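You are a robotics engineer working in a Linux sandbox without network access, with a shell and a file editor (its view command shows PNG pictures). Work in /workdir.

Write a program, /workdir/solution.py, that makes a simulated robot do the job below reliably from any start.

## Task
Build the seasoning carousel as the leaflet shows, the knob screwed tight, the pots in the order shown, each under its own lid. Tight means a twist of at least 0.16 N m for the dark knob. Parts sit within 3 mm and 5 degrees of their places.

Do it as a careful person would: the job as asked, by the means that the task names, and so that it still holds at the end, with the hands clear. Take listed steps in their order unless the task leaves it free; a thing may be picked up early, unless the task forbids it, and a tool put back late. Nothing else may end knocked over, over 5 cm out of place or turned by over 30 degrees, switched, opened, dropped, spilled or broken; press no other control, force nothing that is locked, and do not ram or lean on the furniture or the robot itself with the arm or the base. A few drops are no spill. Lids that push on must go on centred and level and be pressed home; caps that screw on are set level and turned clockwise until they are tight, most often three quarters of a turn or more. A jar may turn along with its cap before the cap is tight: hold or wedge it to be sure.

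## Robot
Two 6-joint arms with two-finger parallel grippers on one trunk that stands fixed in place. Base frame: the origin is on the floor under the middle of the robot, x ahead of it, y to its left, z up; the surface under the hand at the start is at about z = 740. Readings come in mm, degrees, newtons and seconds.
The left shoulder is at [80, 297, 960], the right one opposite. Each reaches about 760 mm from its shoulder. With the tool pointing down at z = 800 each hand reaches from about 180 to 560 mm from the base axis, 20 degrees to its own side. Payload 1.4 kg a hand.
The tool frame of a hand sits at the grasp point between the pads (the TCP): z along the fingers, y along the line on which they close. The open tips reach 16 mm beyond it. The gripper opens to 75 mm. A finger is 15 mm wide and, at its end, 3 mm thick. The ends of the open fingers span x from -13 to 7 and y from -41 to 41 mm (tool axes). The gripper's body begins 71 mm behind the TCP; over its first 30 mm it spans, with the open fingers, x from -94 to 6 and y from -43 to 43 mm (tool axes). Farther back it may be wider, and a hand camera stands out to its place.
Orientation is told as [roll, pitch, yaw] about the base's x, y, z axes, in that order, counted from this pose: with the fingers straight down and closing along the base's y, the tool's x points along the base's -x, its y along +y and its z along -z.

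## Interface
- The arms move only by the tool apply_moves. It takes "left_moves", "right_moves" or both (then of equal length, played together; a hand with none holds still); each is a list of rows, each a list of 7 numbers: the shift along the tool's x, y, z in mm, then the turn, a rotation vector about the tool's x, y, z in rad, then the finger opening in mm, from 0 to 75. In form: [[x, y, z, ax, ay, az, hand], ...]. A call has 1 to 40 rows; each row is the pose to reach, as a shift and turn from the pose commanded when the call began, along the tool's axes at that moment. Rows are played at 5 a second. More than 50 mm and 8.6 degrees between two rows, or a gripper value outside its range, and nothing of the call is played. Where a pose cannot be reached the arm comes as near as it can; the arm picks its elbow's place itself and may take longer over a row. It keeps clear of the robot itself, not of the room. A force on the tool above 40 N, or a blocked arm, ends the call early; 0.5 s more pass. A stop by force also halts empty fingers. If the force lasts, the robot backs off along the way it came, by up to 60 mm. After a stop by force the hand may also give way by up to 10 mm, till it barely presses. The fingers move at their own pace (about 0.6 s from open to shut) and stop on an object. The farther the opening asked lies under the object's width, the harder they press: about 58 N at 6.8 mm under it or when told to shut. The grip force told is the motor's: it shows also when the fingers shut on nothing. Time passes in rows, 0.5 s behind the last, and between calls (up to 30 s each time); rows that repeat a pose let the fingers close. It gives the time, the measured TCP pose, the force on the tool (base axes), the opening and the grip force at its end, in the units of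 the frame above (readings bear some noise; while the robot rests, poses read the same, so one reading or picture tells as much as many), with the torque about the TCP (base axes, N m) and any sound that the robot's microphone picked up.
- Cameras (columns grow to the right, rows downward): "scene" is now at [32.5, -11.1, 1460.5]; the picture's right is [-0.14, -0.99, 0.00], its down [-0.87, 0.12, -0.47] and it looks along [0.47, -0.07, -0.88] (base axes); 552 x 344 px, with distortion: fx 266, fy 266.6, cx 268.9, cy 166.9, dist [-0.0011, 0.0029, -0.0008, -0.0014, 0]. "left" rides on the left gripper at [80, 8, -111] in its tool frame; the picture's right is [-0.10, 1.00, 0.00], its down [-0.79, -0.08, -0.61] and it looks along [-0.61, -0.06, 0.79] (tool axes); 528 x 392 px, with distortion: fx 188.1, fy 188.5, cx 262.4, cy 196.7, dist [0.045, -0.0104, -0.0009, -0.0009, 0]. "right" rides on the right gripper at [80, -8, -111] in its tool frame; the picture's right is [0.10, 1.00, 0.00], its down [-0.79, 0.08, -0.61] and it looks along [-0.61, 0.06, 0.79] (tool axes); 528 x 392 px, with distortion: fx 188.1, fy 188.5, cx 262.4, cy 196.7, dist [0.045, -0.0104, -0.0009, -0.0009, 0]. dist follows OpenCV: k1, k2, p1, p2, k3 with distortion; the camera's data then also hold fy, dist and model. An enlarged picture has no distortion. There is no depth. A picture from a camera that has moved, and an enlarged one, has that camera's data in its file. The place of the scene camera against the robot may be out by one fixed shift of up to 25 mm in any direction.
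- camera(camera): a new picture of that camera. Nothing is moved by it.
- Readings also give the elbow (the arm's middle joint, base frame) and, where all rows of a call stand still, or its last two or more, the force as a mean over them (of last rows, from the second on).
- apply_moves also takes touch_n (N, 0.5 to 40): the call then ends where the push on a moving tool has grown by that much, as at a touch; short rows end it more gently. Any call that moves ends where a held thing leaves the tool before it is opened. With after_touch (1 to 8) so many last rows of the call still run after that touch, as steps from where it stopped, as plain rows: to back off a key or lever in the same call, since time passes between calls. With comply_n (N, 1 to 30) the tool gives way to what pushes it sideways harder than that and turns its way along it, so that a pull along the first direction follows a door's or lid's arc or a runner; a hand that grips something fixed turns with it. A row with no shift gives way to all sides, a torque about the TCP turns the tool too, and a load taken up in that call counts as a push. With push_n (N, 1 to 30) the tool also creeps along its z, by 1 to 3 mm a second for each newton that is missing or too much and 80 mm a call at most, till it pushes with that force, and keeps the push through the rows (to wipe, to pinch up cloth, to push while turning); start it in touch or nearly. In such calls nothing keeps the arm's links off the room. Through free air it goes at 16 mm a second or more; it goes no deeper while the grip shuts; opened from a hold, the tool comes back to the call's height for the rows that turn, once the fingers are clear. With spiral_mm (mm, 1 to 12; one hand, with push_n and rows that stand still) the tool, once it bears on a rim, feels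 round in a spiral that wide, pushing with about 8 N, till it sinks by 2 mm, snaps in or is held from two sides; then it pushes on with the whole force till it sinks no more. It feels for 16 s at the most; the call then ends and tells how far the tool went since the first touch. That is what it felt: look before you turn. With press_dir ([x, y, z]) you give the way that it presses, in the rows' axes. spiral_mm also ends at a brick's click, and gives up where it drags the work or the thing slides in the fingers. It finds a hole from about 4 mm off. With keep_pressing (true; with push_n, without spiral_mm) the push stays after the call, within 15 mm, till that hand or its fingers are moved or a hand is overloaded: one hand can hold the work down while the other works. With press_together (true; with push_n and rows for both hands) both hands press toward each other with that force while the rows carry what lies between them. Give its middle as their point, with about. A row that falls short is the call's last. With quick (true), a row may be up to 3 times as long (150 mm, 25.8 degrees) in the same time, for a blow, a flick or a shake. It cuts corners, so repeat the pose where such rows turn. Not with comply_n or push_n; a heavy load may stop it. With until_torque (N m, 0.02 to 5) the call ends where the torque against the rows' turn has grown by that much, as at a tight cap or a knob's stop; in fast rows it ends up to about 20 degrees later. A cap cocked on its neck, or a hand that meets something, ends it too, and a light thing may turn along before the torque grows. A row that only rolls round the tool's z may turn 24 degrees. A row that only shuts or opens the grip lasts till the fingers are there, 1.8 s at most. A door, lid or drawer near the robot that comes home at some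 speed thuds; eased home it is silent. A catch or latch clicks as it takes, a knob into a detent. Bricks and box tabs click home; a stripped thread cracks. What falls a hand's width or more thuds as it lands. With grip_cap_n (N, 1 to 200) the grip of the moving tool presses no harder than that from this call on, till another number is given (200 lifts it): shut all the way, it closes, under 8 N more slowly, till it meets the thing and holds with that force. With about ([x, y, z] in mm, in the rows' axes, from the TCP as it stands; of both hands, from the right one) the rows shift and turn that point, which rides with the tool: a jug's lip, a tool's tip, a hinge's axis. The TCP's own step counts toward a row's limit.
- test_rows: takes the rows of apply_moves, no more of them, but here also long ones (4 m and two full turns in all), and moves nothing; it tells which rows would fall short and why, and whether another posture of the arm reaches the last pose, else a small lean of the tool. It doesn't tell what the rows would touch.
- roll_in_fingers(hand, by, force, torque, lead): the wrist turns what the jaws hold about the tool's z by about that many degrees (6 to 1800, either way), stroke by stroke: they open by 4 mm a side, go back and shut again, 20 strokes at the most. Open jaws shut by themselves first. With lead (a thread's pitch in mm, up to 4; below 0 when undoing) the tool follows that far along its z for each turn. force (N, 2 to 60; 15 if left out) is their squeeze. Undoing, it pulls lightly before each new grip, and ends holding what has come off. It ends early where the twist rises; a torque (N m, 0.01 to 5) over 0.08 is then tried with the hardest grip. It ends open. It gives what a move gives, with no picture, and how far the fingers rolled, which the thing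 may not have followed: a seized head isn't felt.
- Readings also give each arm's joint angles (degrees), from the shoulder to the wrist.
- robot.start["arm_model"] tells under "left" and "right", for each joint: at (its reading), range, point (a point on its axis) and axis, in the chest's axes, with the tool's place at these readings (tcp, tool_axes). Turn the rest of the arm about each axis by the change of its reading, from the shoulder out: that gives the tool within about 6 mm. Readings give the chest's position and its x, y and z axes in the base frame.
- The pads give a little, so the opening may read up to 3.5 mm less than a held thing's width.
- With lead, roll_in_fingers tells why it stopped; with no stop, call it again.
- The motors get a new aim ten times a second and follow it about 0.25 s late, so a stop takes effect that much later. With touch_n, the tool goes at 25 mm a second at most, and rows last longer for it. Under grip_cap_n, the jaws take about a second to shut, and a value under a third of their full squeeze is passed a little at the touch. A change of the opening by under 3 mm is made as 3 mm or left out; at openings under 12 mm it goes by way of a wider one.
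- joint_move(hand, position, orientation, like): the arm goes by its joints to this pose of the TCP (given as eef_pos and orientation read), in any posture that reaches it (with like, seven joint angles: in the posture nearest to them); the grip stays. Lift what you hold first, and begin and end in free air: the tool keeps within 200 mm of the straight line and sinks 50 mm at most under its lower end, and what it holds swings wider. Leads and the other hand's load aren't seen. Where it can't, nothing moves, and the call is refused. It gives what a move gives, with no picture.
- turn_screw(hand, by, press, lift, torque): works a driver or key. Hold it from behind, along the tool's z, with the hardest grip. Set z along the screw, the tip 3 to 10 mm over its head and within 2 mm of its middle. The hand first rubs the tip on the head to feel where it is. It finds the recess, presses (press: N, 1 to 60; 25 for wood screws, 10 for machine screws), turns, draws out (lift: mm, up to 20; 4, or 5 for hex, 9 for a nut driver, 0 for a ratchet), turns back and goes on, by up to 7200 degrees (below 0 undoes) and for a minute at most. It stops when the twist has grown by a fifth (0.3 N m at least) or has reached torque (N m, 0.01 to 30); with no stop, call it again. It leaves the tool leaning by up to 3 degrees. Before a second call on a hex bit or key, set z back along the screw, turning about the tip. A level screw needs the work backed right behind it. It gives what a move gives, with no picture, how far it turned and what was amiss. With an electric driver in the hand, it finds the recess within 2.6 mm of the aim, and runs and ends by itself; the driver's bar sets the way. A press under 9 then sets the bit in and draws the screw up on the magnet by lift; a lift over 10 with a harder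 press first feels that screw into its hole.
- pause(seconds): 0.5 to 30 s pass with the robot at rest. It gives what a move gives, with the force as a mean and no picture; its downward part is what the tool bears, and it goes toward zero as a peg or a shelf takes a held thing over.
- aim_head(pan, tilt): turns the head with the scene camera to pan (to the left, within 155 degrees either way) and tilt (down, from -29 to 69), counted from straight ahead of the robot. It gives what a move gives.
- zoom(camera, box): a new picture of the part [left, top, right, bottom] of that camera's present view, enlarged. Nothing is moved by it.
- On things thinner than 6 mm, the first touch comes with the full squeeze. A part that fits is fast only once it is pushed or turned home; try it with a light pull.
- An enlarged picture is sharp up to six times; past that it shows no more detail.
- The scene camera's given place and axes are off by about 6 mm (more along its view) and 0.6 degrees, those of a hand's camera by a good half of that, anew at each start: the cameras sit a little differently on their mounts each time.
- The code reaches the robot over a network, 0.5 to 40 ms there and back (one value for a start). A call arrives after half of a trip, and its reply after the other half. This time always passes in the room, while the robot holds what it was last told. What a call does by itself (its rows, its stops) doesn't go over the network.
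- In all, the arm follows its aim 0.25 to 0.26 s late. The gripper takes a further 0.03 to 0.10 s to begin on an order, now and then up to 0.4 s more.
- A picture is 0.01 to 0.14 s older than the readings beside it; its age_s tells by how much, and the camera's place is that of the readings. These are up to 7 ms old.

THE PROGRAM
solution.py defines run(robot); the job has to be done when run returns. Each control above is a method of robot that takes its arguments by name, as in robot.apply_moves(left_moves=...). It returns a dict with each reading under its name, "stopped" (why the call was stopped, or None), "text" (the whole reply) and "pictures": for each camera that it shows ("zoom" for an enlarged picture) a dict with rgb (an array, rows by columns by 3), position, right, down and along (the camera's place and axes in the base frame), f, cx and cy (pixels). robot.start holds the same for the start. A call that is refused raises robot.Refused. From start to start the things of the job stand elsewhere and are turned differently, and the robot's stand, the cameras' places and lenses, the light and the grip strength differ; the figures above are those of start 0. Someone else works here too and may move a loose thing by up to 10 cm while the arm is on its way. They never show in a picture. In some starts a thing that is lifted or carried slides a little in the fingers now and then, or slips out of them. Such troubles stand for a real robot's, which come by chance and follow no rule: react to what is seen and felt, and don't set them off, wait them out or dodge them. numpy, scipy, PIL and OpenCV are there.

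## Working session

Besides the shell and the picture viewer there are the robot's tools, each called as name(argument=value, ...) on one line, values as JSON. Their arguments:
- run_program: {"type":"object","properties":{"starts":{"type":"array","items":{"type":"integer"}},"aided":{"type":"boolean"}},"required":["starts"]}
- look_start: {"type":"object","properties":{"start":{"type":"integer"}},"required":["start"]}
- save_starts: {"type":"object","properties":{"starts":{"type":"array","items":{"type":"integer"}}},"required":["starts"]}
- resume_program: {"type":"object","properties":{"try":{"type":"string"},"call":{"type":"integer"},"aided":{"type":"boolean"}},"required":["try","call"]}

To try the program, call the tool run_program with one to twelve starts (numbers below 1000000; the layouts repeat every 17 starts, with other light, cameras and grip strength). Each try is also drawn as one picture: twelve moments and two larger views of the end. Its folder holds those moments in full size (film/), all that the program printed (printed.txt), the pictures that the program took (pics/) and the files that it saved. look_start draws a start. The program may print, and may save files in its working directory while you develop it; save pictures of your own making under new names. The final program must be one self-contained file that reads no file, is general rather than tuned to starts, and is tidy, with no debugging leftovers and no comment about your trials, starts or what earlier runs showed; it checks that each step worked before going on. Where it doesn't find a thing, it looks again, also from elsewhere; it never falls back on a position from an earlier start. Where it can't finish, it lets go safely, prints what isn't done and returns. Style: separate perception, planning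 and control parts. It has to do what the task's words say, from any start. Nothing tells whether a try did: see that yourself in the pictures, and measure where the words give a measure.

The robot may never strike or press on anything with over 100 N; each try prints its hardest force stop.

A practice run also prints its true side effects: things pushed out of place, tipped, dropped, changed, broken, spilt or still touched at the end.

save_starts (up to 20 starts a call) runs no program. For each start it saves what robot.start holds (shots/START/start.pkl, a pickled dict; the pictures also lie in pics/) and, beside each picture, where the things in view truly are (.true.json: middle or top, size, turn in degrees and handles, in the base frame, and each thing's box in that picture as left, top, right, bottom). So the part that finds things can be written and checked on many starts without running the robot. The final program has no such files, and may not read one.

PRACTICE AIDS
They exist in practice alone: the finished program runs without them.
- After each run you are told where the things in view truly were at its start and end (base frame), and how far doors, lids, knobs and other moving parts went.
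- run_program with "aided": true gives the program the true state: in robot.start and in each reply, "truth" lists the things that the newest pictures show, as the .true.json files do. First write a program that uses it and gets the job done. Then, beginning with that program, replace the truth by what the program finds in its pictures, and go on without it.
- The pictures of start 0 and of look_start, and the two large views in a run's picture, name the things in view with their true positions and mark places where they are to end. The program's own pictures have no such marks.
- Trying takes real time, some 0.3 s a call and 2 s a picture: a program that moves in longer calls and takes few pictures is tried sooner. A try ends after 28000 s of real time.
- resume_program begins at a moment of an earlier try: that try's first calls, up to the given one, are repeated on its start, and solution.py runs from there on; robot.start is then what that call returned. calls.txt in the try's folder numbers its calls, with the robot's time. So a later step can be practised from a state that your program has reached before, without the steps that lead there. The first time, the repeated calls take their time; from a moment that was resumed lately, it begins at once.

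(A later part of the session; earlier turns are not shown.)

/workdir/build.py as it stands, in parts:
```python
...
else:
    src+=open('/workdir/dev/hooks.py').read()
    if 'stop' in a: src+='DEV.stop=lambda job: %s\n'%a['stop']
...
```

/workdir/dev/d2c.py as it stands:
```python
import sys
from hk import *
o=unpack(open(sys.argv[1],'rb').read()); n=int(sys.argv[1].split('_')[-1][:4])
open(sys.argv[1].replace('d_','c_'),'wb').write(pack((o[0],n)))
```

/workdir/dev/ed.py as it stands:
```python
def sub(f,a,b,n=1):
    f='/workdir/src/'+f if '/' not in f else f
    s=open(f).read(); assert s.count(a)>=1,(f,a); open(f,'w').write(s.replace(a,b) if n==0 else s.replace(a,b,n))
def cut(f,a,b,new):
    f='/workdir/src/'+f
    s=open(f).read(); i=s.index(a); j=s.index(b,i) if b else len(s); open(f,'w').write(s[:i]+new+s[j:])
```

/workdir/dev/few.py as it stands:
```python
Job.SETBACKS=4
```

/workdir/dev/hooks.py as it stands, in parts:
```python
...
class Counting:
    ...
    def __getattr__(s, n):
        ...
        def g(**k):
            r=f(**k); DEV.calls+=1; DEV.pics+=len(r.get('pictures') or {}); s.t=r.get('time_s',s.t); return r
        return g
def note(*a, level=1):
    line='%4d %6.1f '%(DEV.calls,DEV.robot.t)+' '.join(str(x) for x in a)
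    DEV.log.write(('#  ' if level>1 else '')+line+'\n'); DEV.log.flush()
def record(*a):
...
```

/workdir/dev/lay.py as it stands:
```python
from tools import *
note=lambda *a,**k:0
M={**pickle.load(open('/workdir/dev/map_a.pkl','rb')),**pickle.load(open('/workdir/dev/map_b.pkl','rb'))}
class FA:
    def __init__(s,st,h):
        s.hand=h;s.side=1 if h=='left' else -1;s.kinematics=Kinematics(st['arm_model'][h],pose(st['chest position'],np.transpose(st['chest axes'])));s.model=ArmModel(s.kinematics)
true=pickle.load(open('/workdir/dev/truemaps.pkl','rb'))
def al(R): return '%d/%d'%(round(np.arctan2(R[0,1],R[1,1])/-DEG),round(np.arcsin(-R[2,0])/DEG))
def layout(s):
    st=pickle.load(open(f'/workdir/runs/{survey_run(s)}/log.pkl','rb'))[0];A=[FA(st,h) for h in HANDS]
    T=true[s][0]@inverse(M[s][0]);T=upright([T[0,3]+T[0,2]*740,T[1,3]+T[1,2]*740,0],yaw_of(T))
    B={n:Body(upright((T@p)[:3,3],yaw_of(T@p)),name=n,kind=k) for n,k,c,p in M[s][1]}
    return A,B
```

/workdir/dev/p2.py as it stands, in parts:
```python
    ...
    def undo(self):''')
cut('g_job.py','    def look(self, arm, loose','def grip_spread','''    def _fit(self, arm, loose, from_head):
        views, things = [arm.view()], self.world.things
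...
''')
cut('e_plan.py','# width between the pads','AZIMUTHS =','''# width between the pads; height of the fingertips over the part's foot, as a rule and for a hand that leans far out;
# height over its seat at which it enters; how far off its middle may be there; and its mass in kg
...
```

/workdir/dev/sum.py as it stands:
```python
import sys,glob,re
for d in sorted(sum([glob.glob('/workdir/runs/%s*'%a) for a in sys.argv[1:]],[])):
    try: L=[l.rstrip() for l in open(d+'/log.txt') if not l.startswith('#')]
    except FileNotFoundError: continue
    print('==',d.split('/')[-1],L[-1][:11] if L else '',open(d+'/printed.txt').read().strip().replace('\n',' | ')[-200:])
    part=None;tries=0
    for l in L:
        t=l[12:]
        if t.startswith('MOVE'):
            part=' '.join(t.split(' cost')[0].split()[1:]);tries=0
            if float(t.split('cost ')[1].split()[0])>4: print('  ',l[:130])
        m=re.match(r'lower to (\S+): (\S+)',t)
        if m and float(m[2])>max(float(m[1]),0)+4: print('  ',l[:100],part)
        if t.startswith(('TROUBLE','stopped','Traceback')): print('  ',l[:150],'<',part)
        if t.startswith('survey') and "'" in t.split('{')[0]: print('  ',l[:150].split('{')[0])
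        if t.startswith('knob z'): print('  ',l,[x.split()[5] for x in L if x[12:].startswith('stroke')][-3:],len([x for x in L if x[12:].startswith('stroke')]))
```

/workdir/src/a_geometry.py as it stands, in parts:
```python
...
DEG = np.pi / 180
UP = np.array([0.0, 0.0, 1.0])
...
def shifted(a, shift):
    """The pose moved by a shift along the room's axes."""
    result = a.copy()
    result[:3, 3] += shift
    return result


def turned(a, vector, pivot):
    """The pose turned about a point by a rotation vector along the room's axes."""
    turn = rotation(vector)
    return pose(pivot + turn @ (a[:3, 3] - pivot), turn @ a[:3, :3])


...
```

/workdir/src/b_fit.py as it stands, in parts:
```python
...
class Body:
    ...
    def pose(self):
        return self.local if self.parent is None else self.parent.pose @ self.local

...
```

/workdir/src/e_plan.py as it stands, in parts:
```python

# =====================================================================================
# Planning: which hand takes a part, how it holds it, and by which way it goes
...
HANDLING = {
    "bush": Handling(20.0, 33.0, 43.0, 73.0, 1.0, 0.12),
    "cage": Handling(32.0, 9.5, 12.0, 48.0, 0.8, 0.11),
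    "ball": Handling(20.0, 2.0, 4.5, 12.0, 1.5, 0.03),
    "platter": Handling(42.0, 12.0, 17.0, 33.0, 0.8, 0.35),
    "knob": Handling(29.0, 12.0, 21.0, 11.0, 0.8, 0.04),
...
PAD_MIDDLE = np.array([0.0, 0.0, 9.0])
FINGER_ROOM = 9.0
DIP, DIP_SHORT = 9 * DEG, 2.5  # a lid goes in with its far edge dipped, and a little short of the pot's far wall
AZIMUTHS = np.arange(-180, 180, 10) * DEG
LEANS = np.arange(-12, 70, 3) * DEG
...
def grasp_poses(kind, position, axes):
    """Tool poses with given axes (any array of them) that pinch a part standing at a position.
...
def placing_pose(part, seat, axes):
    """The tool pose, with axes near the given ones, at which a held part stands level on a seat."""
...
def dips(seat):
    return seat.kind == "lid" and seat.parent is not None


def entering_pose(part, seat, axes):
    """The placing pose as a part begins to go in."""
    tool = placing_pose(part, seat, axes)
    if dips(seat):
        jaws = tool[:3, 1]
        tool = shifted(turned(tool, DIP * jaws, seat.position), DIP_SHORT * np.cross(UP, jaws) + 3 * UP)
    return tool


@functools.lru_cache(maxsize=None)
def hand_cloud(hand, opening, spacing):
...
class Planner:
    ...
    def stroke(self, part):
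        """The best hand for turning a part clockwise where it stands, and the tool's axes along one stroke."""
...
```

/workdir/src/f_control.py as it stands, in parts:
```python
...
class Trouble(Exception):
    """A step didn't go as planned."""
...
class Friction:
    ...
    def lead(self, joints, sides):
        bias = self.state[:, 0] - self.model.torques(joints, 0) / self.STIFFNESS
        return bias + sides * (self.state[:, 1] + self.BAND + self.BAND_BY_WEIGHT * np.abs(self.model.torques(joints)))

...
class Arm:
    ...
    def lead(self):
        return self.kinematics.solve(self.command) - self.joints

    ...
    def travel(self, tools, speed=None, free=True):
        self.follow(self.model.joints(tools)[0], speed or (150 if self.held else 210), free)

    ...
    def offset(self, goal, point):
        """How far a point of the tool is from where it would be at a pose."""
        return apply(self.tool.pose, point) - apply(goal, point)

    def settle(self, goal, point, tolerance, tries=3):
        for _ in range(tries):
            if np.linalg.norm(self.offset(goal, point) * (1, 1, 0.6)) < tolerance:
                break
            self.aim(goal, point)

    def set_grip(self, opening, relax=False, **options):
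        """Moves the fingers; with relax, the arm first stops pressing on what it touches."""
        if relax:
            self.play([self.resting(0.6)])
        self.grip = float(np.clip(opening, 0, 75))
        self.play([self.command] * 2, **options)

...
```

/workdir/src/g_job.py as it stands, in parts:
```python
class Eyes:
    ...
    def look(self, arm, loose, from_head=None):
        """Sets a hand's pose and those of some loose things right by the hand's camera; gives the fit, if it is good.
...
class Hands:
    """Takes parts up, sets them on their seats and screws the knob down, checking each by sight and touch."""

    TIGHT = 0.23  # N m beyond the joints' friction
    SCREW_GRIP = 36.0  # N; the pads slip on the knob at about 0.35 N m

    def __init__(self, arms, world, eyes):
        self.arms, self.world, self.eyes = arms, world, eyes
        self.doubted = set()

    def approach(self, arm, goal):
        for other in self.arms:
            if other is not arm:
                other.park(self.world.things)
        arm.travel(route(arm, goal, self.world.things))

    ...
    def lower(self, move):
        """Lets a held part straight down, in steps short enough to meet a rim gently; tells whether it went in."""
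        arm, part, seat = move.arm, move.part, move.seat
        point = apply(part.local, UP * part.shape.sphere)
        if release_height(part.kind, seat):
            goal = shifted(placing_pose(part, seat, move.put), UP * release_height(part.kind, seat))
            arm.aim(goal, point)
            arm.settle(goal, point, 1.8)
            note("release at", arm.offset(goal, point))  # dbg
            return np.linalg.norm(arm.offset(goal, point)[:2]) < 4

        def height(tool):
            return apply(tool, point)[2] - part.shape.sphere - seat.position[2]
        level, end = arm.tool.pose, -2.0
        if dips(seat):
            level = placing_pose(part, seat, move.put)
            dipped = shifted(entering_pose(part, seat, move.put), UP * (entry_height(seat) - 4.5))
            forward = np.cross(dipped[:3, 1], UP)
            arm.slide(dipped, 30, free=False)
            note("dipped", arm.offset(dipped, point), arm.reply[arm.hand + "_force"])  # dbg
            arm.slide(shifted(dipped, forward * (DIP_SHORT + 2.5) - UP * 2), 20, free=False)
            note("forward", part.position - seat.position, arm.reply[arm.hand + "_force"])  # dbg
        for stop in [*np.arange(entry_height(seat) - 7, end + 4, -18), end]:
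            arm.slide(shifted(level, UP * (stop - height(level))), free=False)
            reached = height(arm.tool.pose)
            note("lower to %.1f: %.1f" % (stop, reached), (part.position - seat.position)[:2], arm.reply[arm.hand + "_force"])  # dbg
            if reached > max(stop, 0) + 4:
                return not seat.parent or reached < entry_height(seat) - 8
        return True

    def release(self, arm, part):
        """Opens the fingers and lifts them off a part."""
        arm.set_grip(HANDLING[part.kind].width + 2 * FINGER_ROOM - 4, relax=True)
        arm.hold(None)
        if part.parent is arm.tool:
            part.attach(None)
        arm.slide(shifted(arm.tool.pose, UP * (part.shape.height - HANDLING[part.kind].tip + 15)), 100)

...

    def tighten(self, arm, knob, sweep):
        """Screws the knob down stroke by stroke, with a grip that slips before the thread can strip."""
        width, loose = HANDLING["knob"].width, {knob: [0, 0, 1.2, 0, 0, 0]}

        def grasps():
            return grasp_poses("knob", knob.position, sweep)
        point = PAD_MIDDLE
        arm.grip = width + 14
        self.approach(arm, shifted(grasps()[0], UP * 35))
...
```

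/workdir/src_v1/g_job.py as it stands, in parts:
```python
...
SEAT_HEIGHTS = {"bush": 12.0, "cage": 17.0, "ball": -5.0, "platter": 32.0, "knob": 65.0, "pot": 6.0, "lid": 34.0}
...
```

```bash
cd /workdir/dev && cat > p3.py <<'E'
from ed import *
sub('e_plan.py','''DIP, DIP_SHORT = 9 * DEG, 2.5  # a lid goes in with its far edge dipped, and a little short of the pot's far wall
''','''DIP = 9 * DEG  # a lid goes in with its far edge dipped
SHORT = {"lid": 2.5, "knob": 1.8}  # how far short of its seat a part begins to go in: a soft arm gives way outward
''')
cut('e_plan.py','def entering_pose','@functools','''def entering_pose(part, seat, axes):
    """The placing pose as a part begins to go in."""
    tool = placing_pose(part, seat, axes)
    jaws = tool[:3, 1]
    if dips(seat):
        tool = shifted(turned(tool, DIP * jaws, seat.position), 3 * UP)
    return shifted(tool, SHORT.get(seat.kind, 0.0) * np.cross(UP, jaws)) if seat.parent else tool


''')
sub('g_job.py','(DIP_SHORT + 2.5)','(SHORT["lid"] + 2.5)')
cut('g_job.py','    def tighten(self','# ======','''    def stroke(self, arm, knob, sweep, grip):
        """Turns the hand about the knob with a grip, and back open; gives the twist, infinite if the pads rolled off."""
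        width, grasps = HANDLING["knob"].width, grasp_poses("knob", knob.position, sweep)
        arm.settle(grasps[0], PAD_MIDDLE, 1.5)
        if grip:
            arm.set_grip(width - 9, grip_cap_n=grip)
            if abs(arm.opening - width) > 3:
                raise Trouble("the fingers missed the knob")
        twist = np.inf
        with contextlib.suppress(Trouble):
            arm.travel(grasps, 200, free=not grip)
            if np.linalg.norm(arm.offset(grasps[-1], PAD_MIDDLE)[:2]) < 7:
                twist = arm.twist(knob.position)
        note("stroke", len(sweep), grip, "twist %.2f" % twist, "z %.1f" % (knob.local[2, 3] - 66.8), arm.offset(grasps[-1], PAD_MIDDLE), arm.opening, arm.reply[arm.hand + "_finger_force"], "lead5 %.1f" % (arm.lead[5] / DEG))  # dbg
        if grip:
            arm.set_grip(width + 14, relax=True)
        arm.travel(grasps[(sweep * arm.tool.pose[:3, :3]).sum(axis=(1, 2)).argmax()::-1], 240)
        return twist

    def tighten(self, arm, knob, sweep):
        """Runs the knob down with long strokes; once it is stiff, short ones tighten it and measure the twist."""
        loose, short = {knob: [0, 0, 1.2, 0, 0, 0]}, sweep[:6]
        arm.grip = HANDLING["knob"].width + 14
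        self.approach(arm, shifted(grasp_poses("knob", knob.position, sweep[0]), UP * 35))
        self.eyes.look(arm, loose)
        idle = min(self.stroke(arm, knob, short, 0), 0.15)
        firm, stiff, grip = 0, False, self.SCREW_GRIP
        for count in range(int(10 * 360 / (5 * len(sweep) - 5)) + 25):
            if count % 4 == 0:
                self.eyes.look(arm, loose)
                stiff |= knob.local[2, 3] < SEAT_HEIGHTS["knob"] + 0.8
            twist = self.stroke(arm, knob, short if stiff else sweep, grip) - idle
            firm = firm + 1 if stiff and self.TIGHT < twist < np.inf else 0
            if firm == 2:
                break
            if stiff and 0.6 * self.TIGHT < twist <= self.TIGHT:
                grip += 8
            stiff = twist > 0.4 * self.TIGHT
        self.release(arm, knob)
        self.eyes.look(arm, loose, knob)
        note("knob z %.1f" % (knob.local[2, 3] - 66.8), firm)  # dbg
        if firm < 2 or knob.local[2, 3] > SEAT_HEIGHTS["knob"] + 3:
            raise Trouble("the knob doesn't screw home")


''')
sub('g_job.py','TIGHT = 0.23  # N m beyond','TIGHT = 0.25  # N m beyond')
sub('/workdir/dev/hooks.py',"s.t=r.get('time_s',s.t); return r","""s.t=r.get('time_s',s.t)
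            odd=[l for l in r.get('text','').split('\\n') if any(w in l for w in('sound','hear','thud','crack','click'))]
            if odd: note('SOUND',odd)
            return r""")
sub('/workdir/dev/sum.py',"'stopped','Traceback'","'stopped','Traceback','SOUND'")
sub('/workdir/dev/sum.py',"x.split()[5] for","x[12:].split()[4] for")
E
python p3.py && cd .. && echo 'Job.SETBACKS=5' > dev/few.py && python build.py extra=dev/few.py && grep -n "DIP_SHORT" src/*.py dev/t16.py dev/lay.py
```

```text
2161 lines
```

run_program(starts=[58,44,45,46,47,48])

```text
start 58: the program ran to its end; ended at 429 s after 343 calls; force stops 0; side effects: cr cage on the floor; picture: runs/026_start58/film.png
truly, at the start (base frame, mm): brass bush middle [272.0, -105.0, 766.0], turned 92.0 degrees; ball cage middle [699.0, 86.0, 752.0], turned 174.0 degrees; steel ball middle [610.0, 205.0, 750.0], turned -132.0 degrees; steel ball middle [481.0, 216.0, 750.0], turned -163.0 degrees; steel ball middle [646.0, -255.0, 750.0], turned -178.0 degrees; steel ball middle [305.0, 173.0, 750.0], turned 164.0 degrees; steel ball middle [303.0, 32.0, 750.0], turned 149.0 degrees; steel ball middle [403.0, -65.0, 750.0], turned 153.0 degrees; steel ball middle [353.0, 235.0, 750.0], turned 60.0 degrees; steel ball middle [332.0, 81.0, 750.0], turned -8.0 degrees; gold platter middle [639.0, -432.0, 756.0], turned 172.0 degrees; red pot middle [550.0, -615.0, 761.0], turned 52.0 degrees; red lid middle [638.0, -58.0, 754.0], turned -36.0 degrees; green pot middle [319.0, -169.0, 761.0], turned 36.0 degrees; green lid middle [733.0, -142.0, 754.0], turned -71.0 degrees; blue pot middle [382.0, -338.0, 761.0], turned -54.0 degrees
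truly, at the end (base frame, mm): brass bush middle [487.0, -242.0, 778.0], turned 16.0 degrees; steel ball middle [610.0, 205.0, 750.0], turned -132.0 degrees; steel ball middle [481.0, 216.0, 750.0], turned -163.0 degrees; steel ball middle [305.0, 173.0, 750.0], turned 164.0 degrees; steel ball middle [303.0, 32.0, 750.0], turned 149.0 degrees; steel ball middle [403.0, -65.0, 750.0], turned 153.0 degrees; steel ball middle [353.0, 235.0, 750.0], turned 60.0 degrees; steel ball middle [332.0, 81.0, 750.0], turned -8.0 degrees; gold platter middle [639.0, -432.0, 756.0], turned 172.0 degrees; red pot middle [550.0, -615.0, 761.0], turned 52.0 degrees; red lid middle [599.0, -149.0, 754.0], turned 16.0 degrees; green pot middle [319.0, -169.0, 761.0], turned 36.0 degrees; green lid middle [733.0, -142.0, 754.0], turned -71.0 degrees; blue pot middle [382.0, -338.0, 761.0], turned -54.0 degrees; blue lid middle [463.0, -421.0, 754.0], turned 27.0 degrees; yellow pot middle [375.0, -427.0, 761.0], turned -149.0 degrees
Gave up: the cage is out of reach. Not done: cage, ball 1, ball 2, ball 3, ball 4, ball 5, ball 6, ball 7, ball 8, platter, knob, green pot, red pot, blue pot, yellow pot, green lid, red lid, blue lid, yellow lid, tightening the knob.
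calls 343 pics 152 cpu 107

start 44: the program ran to its end; ended at 1061 s after 702 calls; force stops 0; side effects: none; picture: runs/026_start44/film.png
truly, at the start (base frame, mm): brass bush middle [287.0, -85.0, 766.0], turned 151.0 degrees; ball cage middle [695.0, -52.0, 752.0], turned 169.0 degrees; steel ball middle [248.0, 90.0, 750.0], turned 36.0 degrees; steel ball middle [297.0, 176.0, 750.0], turned 101.0 degrees; steel ball middle [670.0, 131.0, 750.0], turned -8.0 degrees; steel ball middle [599.0, 211.0, 750.0], turned 158.0 degrees; steel ball middle [569.0, 38.0, 750.0], turned 135.0 degrees; steel ball middle [345.0, -132.0, 750.0], turned 161.0 degrees; steel ball middle [375.0, 226.0, 750.0], turned -57.0 degrees; steel ball middle [639.0, -185.0, 750.0], turned -152.0 degrees; gold platter middle [685.0, -350.0, 756.0], turned -90.0 degrees; red pot middle [676.0, -501.0, 761.0], turned -180.0 degrees; red lid middle [215.0, -380.0, 754.0], turned -119.0 degrees; green pot middle [415.0, -370.0, 761.0], turned 160.0 degrees; green lid middle [328.0, -207.0, 754.0], turned 158.0 degrees; blue pot middle [547.0, -604.0, 761.0], turned -88.0 degrees
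truly, at the end (base frame, mm): brass bush middle [505.0, -200.0, 778.0], turned 119.0 degrees; gold platter middle [506.0, -200.0, 788.0], turned -91.0 degrees; red pot middle [552.0, -248.0, 799.0], turned -119.0 degrees; red lid middle [553.0, -249.0, 827.0], turned 12.0 degrees; green pot middle [554.0, -154.0, 799.0], turned -170.0 degrees; green lid middle [554.0, -154.0, 827.0], turned 165.0 degrees; blue pot middle [460.0, -153.0, 799.0], turned -35.0 degrees; blue lid middle [461.0, -153.0, 827.0], turned 167.0 degrees; yellow pot middle [459.0, -245.0, 799.0], turned -121.0 degrees; yellow lid middle [460.0, -245.0, 827.0], turned 93.0 degrees; dark knob middle [505.0, -200.0, 824.0], turned -155.0 degrees
The carousel is built.
calls 702 pics 223 cpu 152

start 45: the program ran to its end; ended at 1068 s after 700 calls; force stops 0; side effects: none; picture: runs/026_start45/film.png
truly, at the start (base frame, mm): brass bush middle [729.0, 12.0, 766.0], turned 60.0 degrees; ball cage middle [690.0, 148.0, 752.0], turned 100.0 degrees; steel ball middle [573.0, 115.0, 750.0], turned 82.0 degrees; steel ball middle [484.0, 148.0, 750.0], turned -96.0 degrees; steel ball middle [295.0, 254.0, 750.0], turned 92.0 degrees; steel ball middle [642.0, 290.0, 750.0], turned -72.0 degrees; steel ball middle [328.0, 57.0, 750.0], turned 105.0 degrees; steel ball middle [586.0, 441.0, 750.0], turned -150.0 degrees; steel ball middle [538.0, 444.0, 750.0], turned 62.0 degrees; steel ball middle [345.0, 177.0, 750.0], turned -78.0 degrees; gold platter middle [685.0, -150.0, 756.0], turned -90.0 degrees; red pot middle [512.0, -348.0, 761.0], turned -149.0 degrees; red lid middle [420.0, -392.0, 754.0], turned -7.0 degrees; green pot middle [295.0, -65.0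, 761.0], turned -59.0 degrees; green lid middle [516.0, -135.0, 754.0], turned 149.0 degrees; blue pot middle [685.0, -335.0, 761.0], turned 59.0 degrees
truly, at the end (base frame, mm): gold platter middle [505.0, 0.0, 788.0], turned -92.0 degrees; red pot middle [551.0, -48.0, 799.0], turned -110.0 degrees; red lid middle [550.0, -48.0, 827.0], turned 29.0 degrees; green pot middle [554.0, 45.0, 799.0], turned -51.0 degrees; green lid middle [554.0, 45.0, 827.0], turned 164.0 degrees; blue pot middle [461.0, 48.0, 799.0], turned 97.0 degrees; blue lid middle [461.0, 49.0, 827.0], turned -77.0 degrees; yellow pot middle [457.0, -45.0, 799.0], turned -86.0 degrees; yellow lid middle [457.0, -45.0, 827.0], turned 7.0 degrees; dark knob middle [505.0, 0.0, 824.0], turned 148.0 degrees
The carousel is built.
calls 700 pics 211 cpu 141

start 46: the program ran to its end; ended at 1083 s after 715 calls; force stops 0; side effects: none; picture: runs/026_start46/film.png
truly, at the start (base frame, mm): brass bush middle [478.0, 130.0, 766.0], turned -51.0 degrees; ball cage middle [700.0, 163.0, 752.0], turned -77.0 degrees; steel ball middle [461.0, 453.0, 750.0], turned -35.0 degrees; steel ball middle [542.0, 313.0, 750.0], turned -151.0 degrees; steel ball middle [547.0, 153.0, 750.0], turned 105.0 degrees; steel ball middle [419.0, -132.0, 750.0], turned -17.0 degrees; steel ball middle [632.0, 282.0, 750.0], turned 159.0 degrees; steel ball middle [553.0, 471.0, 750.0], turned -49.0 degrees; steel ball middle [373.0, 143.0, 750.0], turned 11.0 degrees; steel ball middle [584.0, 286.0, 750.0], turned -90.0 degrees; gold platter middle [688.0, -144.0, 756.0], turned -90.0 degrees; red pot middle [396.0, -287.0, 761.0], turned 170.0 degrees; red lid middle [689.0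, -395.0, 754.0], turned 61.0 degrees; green pot middle [300.0, -33.0, 761.0], turned 64.0 degrees; green lid middle [254.0, -341.0, 754.0], turned 14.0 degrees; blue pot middle [293.0, -199.0, 761.0], turned -86.0 degrees
truly, at the end (base frame, mm): gold platter middle [505.0, 0.0, 788.0], turned -96.0 degrees; red pot middle [547.0, -50.0, 799.0], turned -164.0 degrees; red lid middle [546.0, -50.0, 827.0], turned 99.0 degrees; green pot middle [557.0, 42.0, 799.0], turned 65.0 degrees; green lid middle [557.0, 41.0, 827.0], turned 74.0 degrees; blue pot middle [463.0, 52.0, 799.0], turned -112.0 degrees; blue lid middle [462.0, 52.0, 827.0], turned -34.0 degrees; yellow pot middle [454.0, -41.0, 799.0], turned -173.0 degrees; yellow lid middle [454.0, -41.0, 827.0], turned -65.0 degrees; dark knob middle [505.0, 0.0, 824.0], turned 64.0 degrees
The carousel is built.
calls 715 pics 213 cpu 148

start 47: the program ran to its end; ended at 1045 s after 673 calls; force stops 0; side effects: none; picture: runs/026_start47/film.png
truly, at the start (base frame, mm): brass bush middle [580.0, 450.0, 766.0], turned 106.0 degrees; ball cage middle [668.0, 251.0, 752.0], turned -86.0 degrees; steel ball middle [532.0, 337.0, 750.0], turned 36.0 degrees; steel ball middle [339.0, 192.0, 750.0], turned 109.0 degrees; steel ball middle [611.0, 526.0, 750.0], turned -29.0 degrees; steel ball middle [300.0, 597.0, 750.0], turned -14.0 degrees; steel ball middle [420.0, 353.0, 750.0], turned -39.0 degrees; steel ball middle [495.0, 293.0, 750.0], turned -158.0 degrees; steel ball middle [359.0, 456.0, 750.0], turned 37.0 degrees; gold platter middle [668.0, -5.0, 756.0], turned 89.0 degrees; red pot middle [511.0, -293.0, 761.0], turned 140.0 degrees; red lid middle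 [364.0, 83.0, 754.0], turned -40.0 degrees; green pot middle [480.0, -171.0, 761.0], turned -105.0 degrees; green lid middle [564.0, -192.0, 754.0], turned -156.0 degrees; blue pot middle [399.0, -97.0, 761.0], turned 76.0 degrees; blue lid middle [350.0, -2.0, 754.0], turned 160.0 degrees
truly, at the end (base frame, mm): gold platter middle [506.0, 199.0, 788.0], turned 85.0 degrees; red pot middle [549.0, 149.0, 799.0], turned 178.0 degrees; red lid middle [550.0, 149.0, 827.0], turned -23.0 degrees; green pot middle [557.0, 243.0, 799.0], turned -35.0 degrees; green lid middle [557.0, 242.0, 827.0], turned -118.0 degrees; blue pot middle [463.0, 249.0, 799.0], turned 128.0 degrees; blue lid middle [464.0, 249.0, 827.0], turned -161.0 degrees; yellow pot middle [456.0, 157.0, 799.0], turned 22.0 degrees; yellow lid middle [456.0, 157.0, 827.0], turned 60.0 degrees; dark knob middle [505.0, 200.0, 824.0], turned -151.0 degrees
The carousel is built.
calls 673 pics 218 cpu 146

start 48: the program ran to its end; ended at 1021 s after 677 calls; force stops 0; side effects: none; picture: runs/026_start48/film.png
truly, at the start (base frame, mm): brass bush middle [689.0, -75.0, 766.0], turned -156.0 degrees; ball cage middle [709.0, 55.0, 752.0], turned 172.0 degrees; steel ball middle [408.0, 42.0, 750.0], turned -104.0 degrees; steel ball middle [347.0, -41.0, 750.0], turned 172.0 degrees; steel ball middle [336.0, -152.0, 750.0], turned 45.0 degrees; steel ball middle [368.0, 170.0, 750.0], turned -51.0 degrees; steel ball middle [604.0, 239.0, 750.0], turned 151.0 degrees; steel ball middle [576.0, 38.0, 750.0], turned 131.0 degrees; steel ball middle [481.0, 371.0, 750.0], turned 37.0 degrees; steel ball middle [558.0, 117.0, 750.0], turned 5.0 degrees;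 gold platter middle [685.0, -250.0, 756.0], turned -90.0 degrees; red pot middle [289.0, -224.0, 761.0], turned -83.0 degrees; red lid middle [512.0, -230.0, 754.0], turned -165.0 degrees; green pot middle [459.0, -429.0, 761.0], turned -31.0 degrees; green lid middle [385.0, -550.0, 754.0], turned -16.0 degrees; blue pot middle [260.0, -342.0, 761.0], turned -31.0 degrees
truly, at the end (base frame, mm): brass bush middle [505.0, -101.0, 778.0], turned -157.0 degrees; ball cage middle [505.0, -101.0, 768.0], turned 174.0 degrees; steel ball middle [468.0, -55.0, 762.0], turned -114.0 degrees; steel ball middle [460.0, -137.0, 762.0], turned 161.0 degrees; steel ball middle [446.0, -95.0, 762.0], turned -88.0 degrees; steel ball middle [563.0, -107.0, 762.0], turned 63.0 degrees; steel ball middle [541.0, -146.0, 762.0], turned 124.0 degrees; steel ball middle [511.0, -43.0, 762.0], turned -14.0 degrees; steel ball middle [550.0, -65.0, 762.0], turned -12.0 degrees; gold platter middle [506.0, -101.0, 788.0], turned -93.0 degrees; red pot middle [551.0, -149.0, 799.0], turned -151.0 degrees; red lid middle [551.0, -150.0, 827.0], turned 123.0 degrees; green pot middle [555.0, -56.0, 799.0], turned 20.0 degrees; green lid middle [555.0, -55.0, 827.0], turned 68.0 degrees; blue pot middle [462.0, -52.0, 799.0], turned 100.0 degrees; blue lid middle [462.0, -53.0, 827.0], turned -46.0 degrees
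The carousel is built.
calls 677 pics 219 cpu 147
```

```bash
cd /workdir && python dev/sum.py 026 | cut -c1-200 | head -70; grep -av '^#' runs/026_start58/log.txt | grep -av '^left_\|^right_\|^time_s' | cut -c1-200 | sed -n '8,75p'
```

```text
== 026_start44  702 1060.6 The carousel is built. | calls 702 pics 223 cpu 152
    110  166.2 TROUBLE the green lid isn't where it was < ball 1 right
    121  170.8 survey, lost ['green lid'] missing []
    488  799.2 knob z -0.1 2 ['0.38', '0.40', '0.43'] 20
== 026_start45  700 1067.3 The carousel is built. | calls 700 pics 211 cpu 141
     56  107.8 lower to 48.0: 52.7 [ 2.93 -1.54] [1.7, 0.2, 0.9] bush left
    490  800.4 knob z -0.0 2 ['0.35', '0.47', '0.45'] 26
== 026_start46  715 1082.5 The carousel is built. | calls 715 pics 213 cpu 148
     61  110.8 lower to -2.0: 8.3 [0.64 1.87] [-1.7, 0.5, 4.9] bush left
    491  789.9 knob z -0.2 2 ['0.10', '0.35', '0.56'] 23
== 026_start47  673 1044.8 The carousel is built. | calls 673 pics 218 cpu 146
    443  739.1 knob z -0.1 2 ['0.57', '0.49', '0.46'] 19
    502  829.9 TROUBLE the yellow pot isn't where it was < yellow pot right
    513  835.1 survey, lost ['yellow pot'] missing []
== 026_start48  677 1020.7 The carousel is built. | calls 677 pics 219 cpu 147
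    100  151.8 lower to 23.0: 30.7 [ 1.52 -1.38] [-2.2, 2.8, 4.2] cage left
    462  764.5 knob z 0.2 2 ['0.44', '0.42', '0.40'] 21
    559  884.5 TROUBLE the green lid isn't where it was < green lid right
    570  887.8 survey, lost ['green lid'] missing []
== 026_start58  343  428.8  2, ball 3, ball 4, ball 5, ball 6, ball 7, ball 8, platter, knob, green pot, red pot, blue pot, yellow pot, green lid, red lid, blue lid, yellow lid, tightening the knob. |
     92  145.7 TROUBLE the fingers missed the cage < cage left
    103  151.8 MOVE cage left cost 8.3 -20/57 -30/57 [705.36  85.31 740.  ] -> [ 510.69 -198.65  756.76]
    144  203.4 TROUBLE the left camera doesn't show what it should < cage left
    167  226.3 survey, lost ['red lid', 'knob'] missing []
    305  373.4 TROUBLE the cage doesn't go in < cage left
    316  392.3 SOUND ['heard: thud'] < cage left
    333  401.3 survey, lost ['cage'] missing ['cage']
    343  428.8 TROUBLE the cage is out of reach < cage left
  37   74.5 look 0.84 690 |  4.30 [ 6.79 -1.85  3.07  0.17  0.44  0.2 ]
  38   79.9 MOVE bush right cost 0.0 60/15 10/15 [ 276.59 -104.89  740.  ] -> [ 510.61 -198.57  752.  ]
  40   85.1 look 0.82 452 |  0.79 [ 0.01 -0.56  1.01 -0.14  0.09 -0.16] | bush 0.83 [-0.24  0.21  0.   -0.    0.   -0.  ]
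  42   86.9 look 0.85 454 |  2.04 [-0.6   0.66  0.43 -0.05  0.01 -0.19] | bush 0.83 [ 0.12  0.06  0.   -0.    0.    0.  ]
  44   90.0 grasp off [-0.69 -0.   -0.6 ]
  45   91.3 width 19.2 49.0
  47   94.9 look 0.84 861 |  1.85 [ 0.12  1.88  0.11 -0.13 -0.18 -0.14] | bush 0.83 [-1.65  0.79  0.34 -0.21  0.1   0.16]
  47   94.9 align 24 [-0.09 -0.17 -0.46] tilt 0.4
  51   99.2 look 0.85 859 |  0.76 [ 0.26  0.47  0.17 -0.01 -0.03 -0.09] | bush 0.85 [-0.57 -0.06 -0.03 -0.02  0.02  0.09]
  51   99.2 align 5 [ 1.09  0.52 -0.57] tilt 0.1
  55  103.0 look 0.85 866 |  0.64 [-0.11  0.37  0.15 -0.03 -0.04 -0.03] | bush 0.85 [-0.34  0.21  0.    0.03  0.02  0.04]
  55  103.0 align 5 [ 0.53  0.75 -1.17] tilt 0.1
  56  104.8 lower to 66.0: 66.7 [0.85 0.27] [-0.5, -0.2, 1.7]
  57  106.4 lower to 48.0: 48.5 [-0.65  1.19] [0.1, 0.5, 1.8]
  58  107.9 lower to 30.0: 30.6 [-0.61  0.92] [0.2, 0.4, 1.6]
  59  109.5 lower to 12.0: 12.6 [-0.79  0.29] [0.2, 0.5, 1.4]
  60  110.8 lower to -2.0: -0.3 [-0.87  1.16] [2.9, 0.5, 3.7]
  65  114.2 look 0.87 1315 |  1.94 [-0.22 -0.98  1.47 -0.08  0.09  0.11] | bush 0.88 [-0.31  0.03  0.13 -0.13  0.04  0.  ]
  65  114.2 seated bush [-0.09  0.44  0.15] tilt 0.1
  76  119.0 loose
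  76  119.0 verify bush 71 0.96 True yellow 0.86 0.54
  76  119.0 survey, lost [] missing []
  76  119.0 MOVE cage left cost 3.1 -20/54 -40/54 [701.73  88.87 740.  ] -> [ 510.69 -198.65  756.76]
  78  128.8 look 0.19 75 |  1.50 [-2.31 -0.84 -0.72  0.15 -0.2  -0.1 ] | cage 0.16 [ 0.46 -1.96 -0.    0.   -0.    2.67]
  80  130.2 look 0.83 323 |  3.80 [ 3.75  0.67 -7.65 -0.1  -0.23  0.1 ] | cage 0.86 [ 0.66  0.21  0.   -0.   -0.   -0.09]
  84  134.6 look 0.72 260 |  2.77 [ 1.76 -1.64 -1.97  0.19  0.14  0.1 ] | cage 0.77 [ 1.03 -3.91 -0.   -0.    0.   -0.34]
  90  143.4 grasp off [-1.12 -0.53  1.27]
  91  144.6 width 23.0 0.1
  92  145.7 TROUBLE the fingers missed the cage
 103  151.8 loose
 103  151.8 survey, lost [] missing []
 103  151.8 MOVE cage left cost 8.3 -20/57 -30/57 [705.36  85.31 740.  ] -> [ 510.69 -198.65  756.76]
 105  160.5 look 0.18 66 |  0.91 [-0.39  0.77 -0.69 -0.07 -0.06 -0.03] | cage 0.21 [ 1.27 -1.02 -0.    0.    0.   -1.67]
 107  161.9 look 0.77 284 |  1.25 [ 0.43  0.76 -1.33 -0.07 -0.04 -0.  ] | cage 0.78 [ 0.64  0.15  0.   -0.   -0.   -0.38]
 109  163.5 look 0.73 269 |  1.11 [ 0.25 -0.25 -0.87  0.03 -0.01  0.04] | cage 0.73 [ 0.12 -0.2  -0.   -0.   -0.    0.42]
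 114  170.4 grasp off [ 1.34 -0.23 -0.26]
 115  172.1 width 30.2 59.3
 118  176.2 look 0.73 771 |  6.17 [ 0.15  3.7   5.15 -0.81  0.17  0.54] | cage 0.66 [ 7.3  -4.38 -4.29  0.53 -0.71  1.51]
 121  177.9 look 0.72 766 |  6.26 [ 0.14  3.51  5.44 -0.77  0.18  0.55] | cage 0.66 [ 7.28 -4.68 -4.45  0.53 -0.69  0.76]
 121  177.9 align 24 [ 32.51  77.31 -33.73] tilt 12.2
 126  186.4 look 0.45 450 |  4.44 [-0.09 -0.93  1.32 -0.42  0.25  0.25] | cage 0.63 [ 0.12 -1.43 -0.75  0.46 -0.25  0.27]
 129  188.1 look 0.45 452 |  4.57 [-0.5  -0.55  2.15 -0.35  0.27  0.31] | cage 0.64 [ 1.01 -2.09 -0.85  0.49 -0.25  0.52]
 132  190.0 look 0.52 522 |  1.81 [ 5.12 13.68 -0.99 -4.42  0.61 -2.41] | cage 0.67 [10.79 10.9  -3.9   0.77 -0.04  5.4 ]
 132  190.0 align 13 [26.67 79.24 -8.93] tilt 9.8
 137  197.8 look 0.41 426 |  3.70 [ 0.51 -1.43 -3.07  0.36 -0.05  0.22] | cage 0.59 [-2.76  1.72  1.22 -0.01 -0.04 -0.27]
 140  199.6 look 0.43 443 |  4.22 [-0.07 -1.57 -3.07  0.44 -0.07  0.37] | cage 0.60 [-2.72  1.39  1.71 -0.   -0.14 -0.21]
 143  201.4 look 0.48 476 |  2.02 [-4.08 -3.91  0.96  0.59 -1.23  1.83] | cage 0.66 [-1.43 -4.81  3.08 -0.36 -1.66 -1.24]
 144  203.4 TROUBLE the left camera doesn't show what it should
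 146  211.0 look 0.64 152 |  0.38 [ 0.16 -0.56 -0.38  0.05  0.    0.01] | cage 0.65 [-0.65  0.14  0.13 -0.05 -0.02  2.04]
 146  211.0 align 24 [ 11.77 -19.44  10.72] tilt 2.4
 150  215.6 look 0.71 165 |  0.55 [ 0.39 -0.16 -0.17  0.02 -0.04  0.02] | cage 0.71 [-0.25  0.12 -0.2  -0.08 -0.06  0.38]
 150  215.6 align 13 [ 1.34 -4.14 -0.03] tilt 0.4
 152  218.6 lower to -2.0: 1.9 [ 4.94 -0.86] [-3.0, 0.3, 2.0]
 156  221.9 look 0.73 203 |  2.13 [ 1.2   2.02  0.48 -0.26 -0.05 -0.02] | cage 0.73 [ 1.12 -5.54  0.   -0.    0.   -2.73]
 167  226.3 loose red lid 0.00 knob 0.00 ball 6 0.62
 167  226.3 survey, lost ['red lid', 'knob'] missing []
 167  226.3 MOVE cage left cost 2.5 10/54 -40/54 [507.25 357.46 740.  ] -> [ 510.25 -199.18  756.8 ]
 169  236.4 look 0.83 237 |  1.63 [ 0.34  0.66  1.36 -0.15 -0.05 -0.05] | cage 0.83 [ 0.83  0.46  0.   -0.    0.   -0.29]
 172  239.4 look 0.78 215 |  0.95 [ 0.16 -1.01 -0.06  0.01  0.03  0.05] | cage 0.78 [ 0.13  0.53  0.   -0.    0.    0.08]
 177  246.1 grasp off [ 0.69  1.39 -1.69]
 178  247.7 width 30.5 59.6
 181  253.3 look 0.67 773 |  4.16 [-0.67 -4.34  0.91  0.67 -0.04 -0.08] | cage 0.82 [-3.91 -2.89 -0.01 -0.35  0.51 -0.39]
 184  255.0 look 0.66 763 |  4.01 [-0.79 -4.26  0.76  0.62 -0.06 -0.03] | cage 0.81 [-3.84 -2.88  0.18 -0.35  0.44 -0.36]
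 184  255.0 align 24 [-8.2  -6.49 -2.53] tilt 0.8
 189  259.7 look 0.66 750 |  2.83 [-0.42 -2.64  1.    0.37 -0.03  0.02] | cage 0.80 [-1.74 -2.42 -0.28 -0.17  0.17 -0.23]
 189  259.7 align 13 [ 0.12 -4.22  1.87] tilt 1.6
 194  264.5 look 0.65 735 |  3.65 [-0.73 -1.73 -0.03  0.27 -0.04 -0.16] | cage 0.80 [-1.46 -1.25  0.64 -0.19  0.23 -0.23]
 194  264.5 align 5 [ 1.58 -4.52 10.57] tilt 2.0
```

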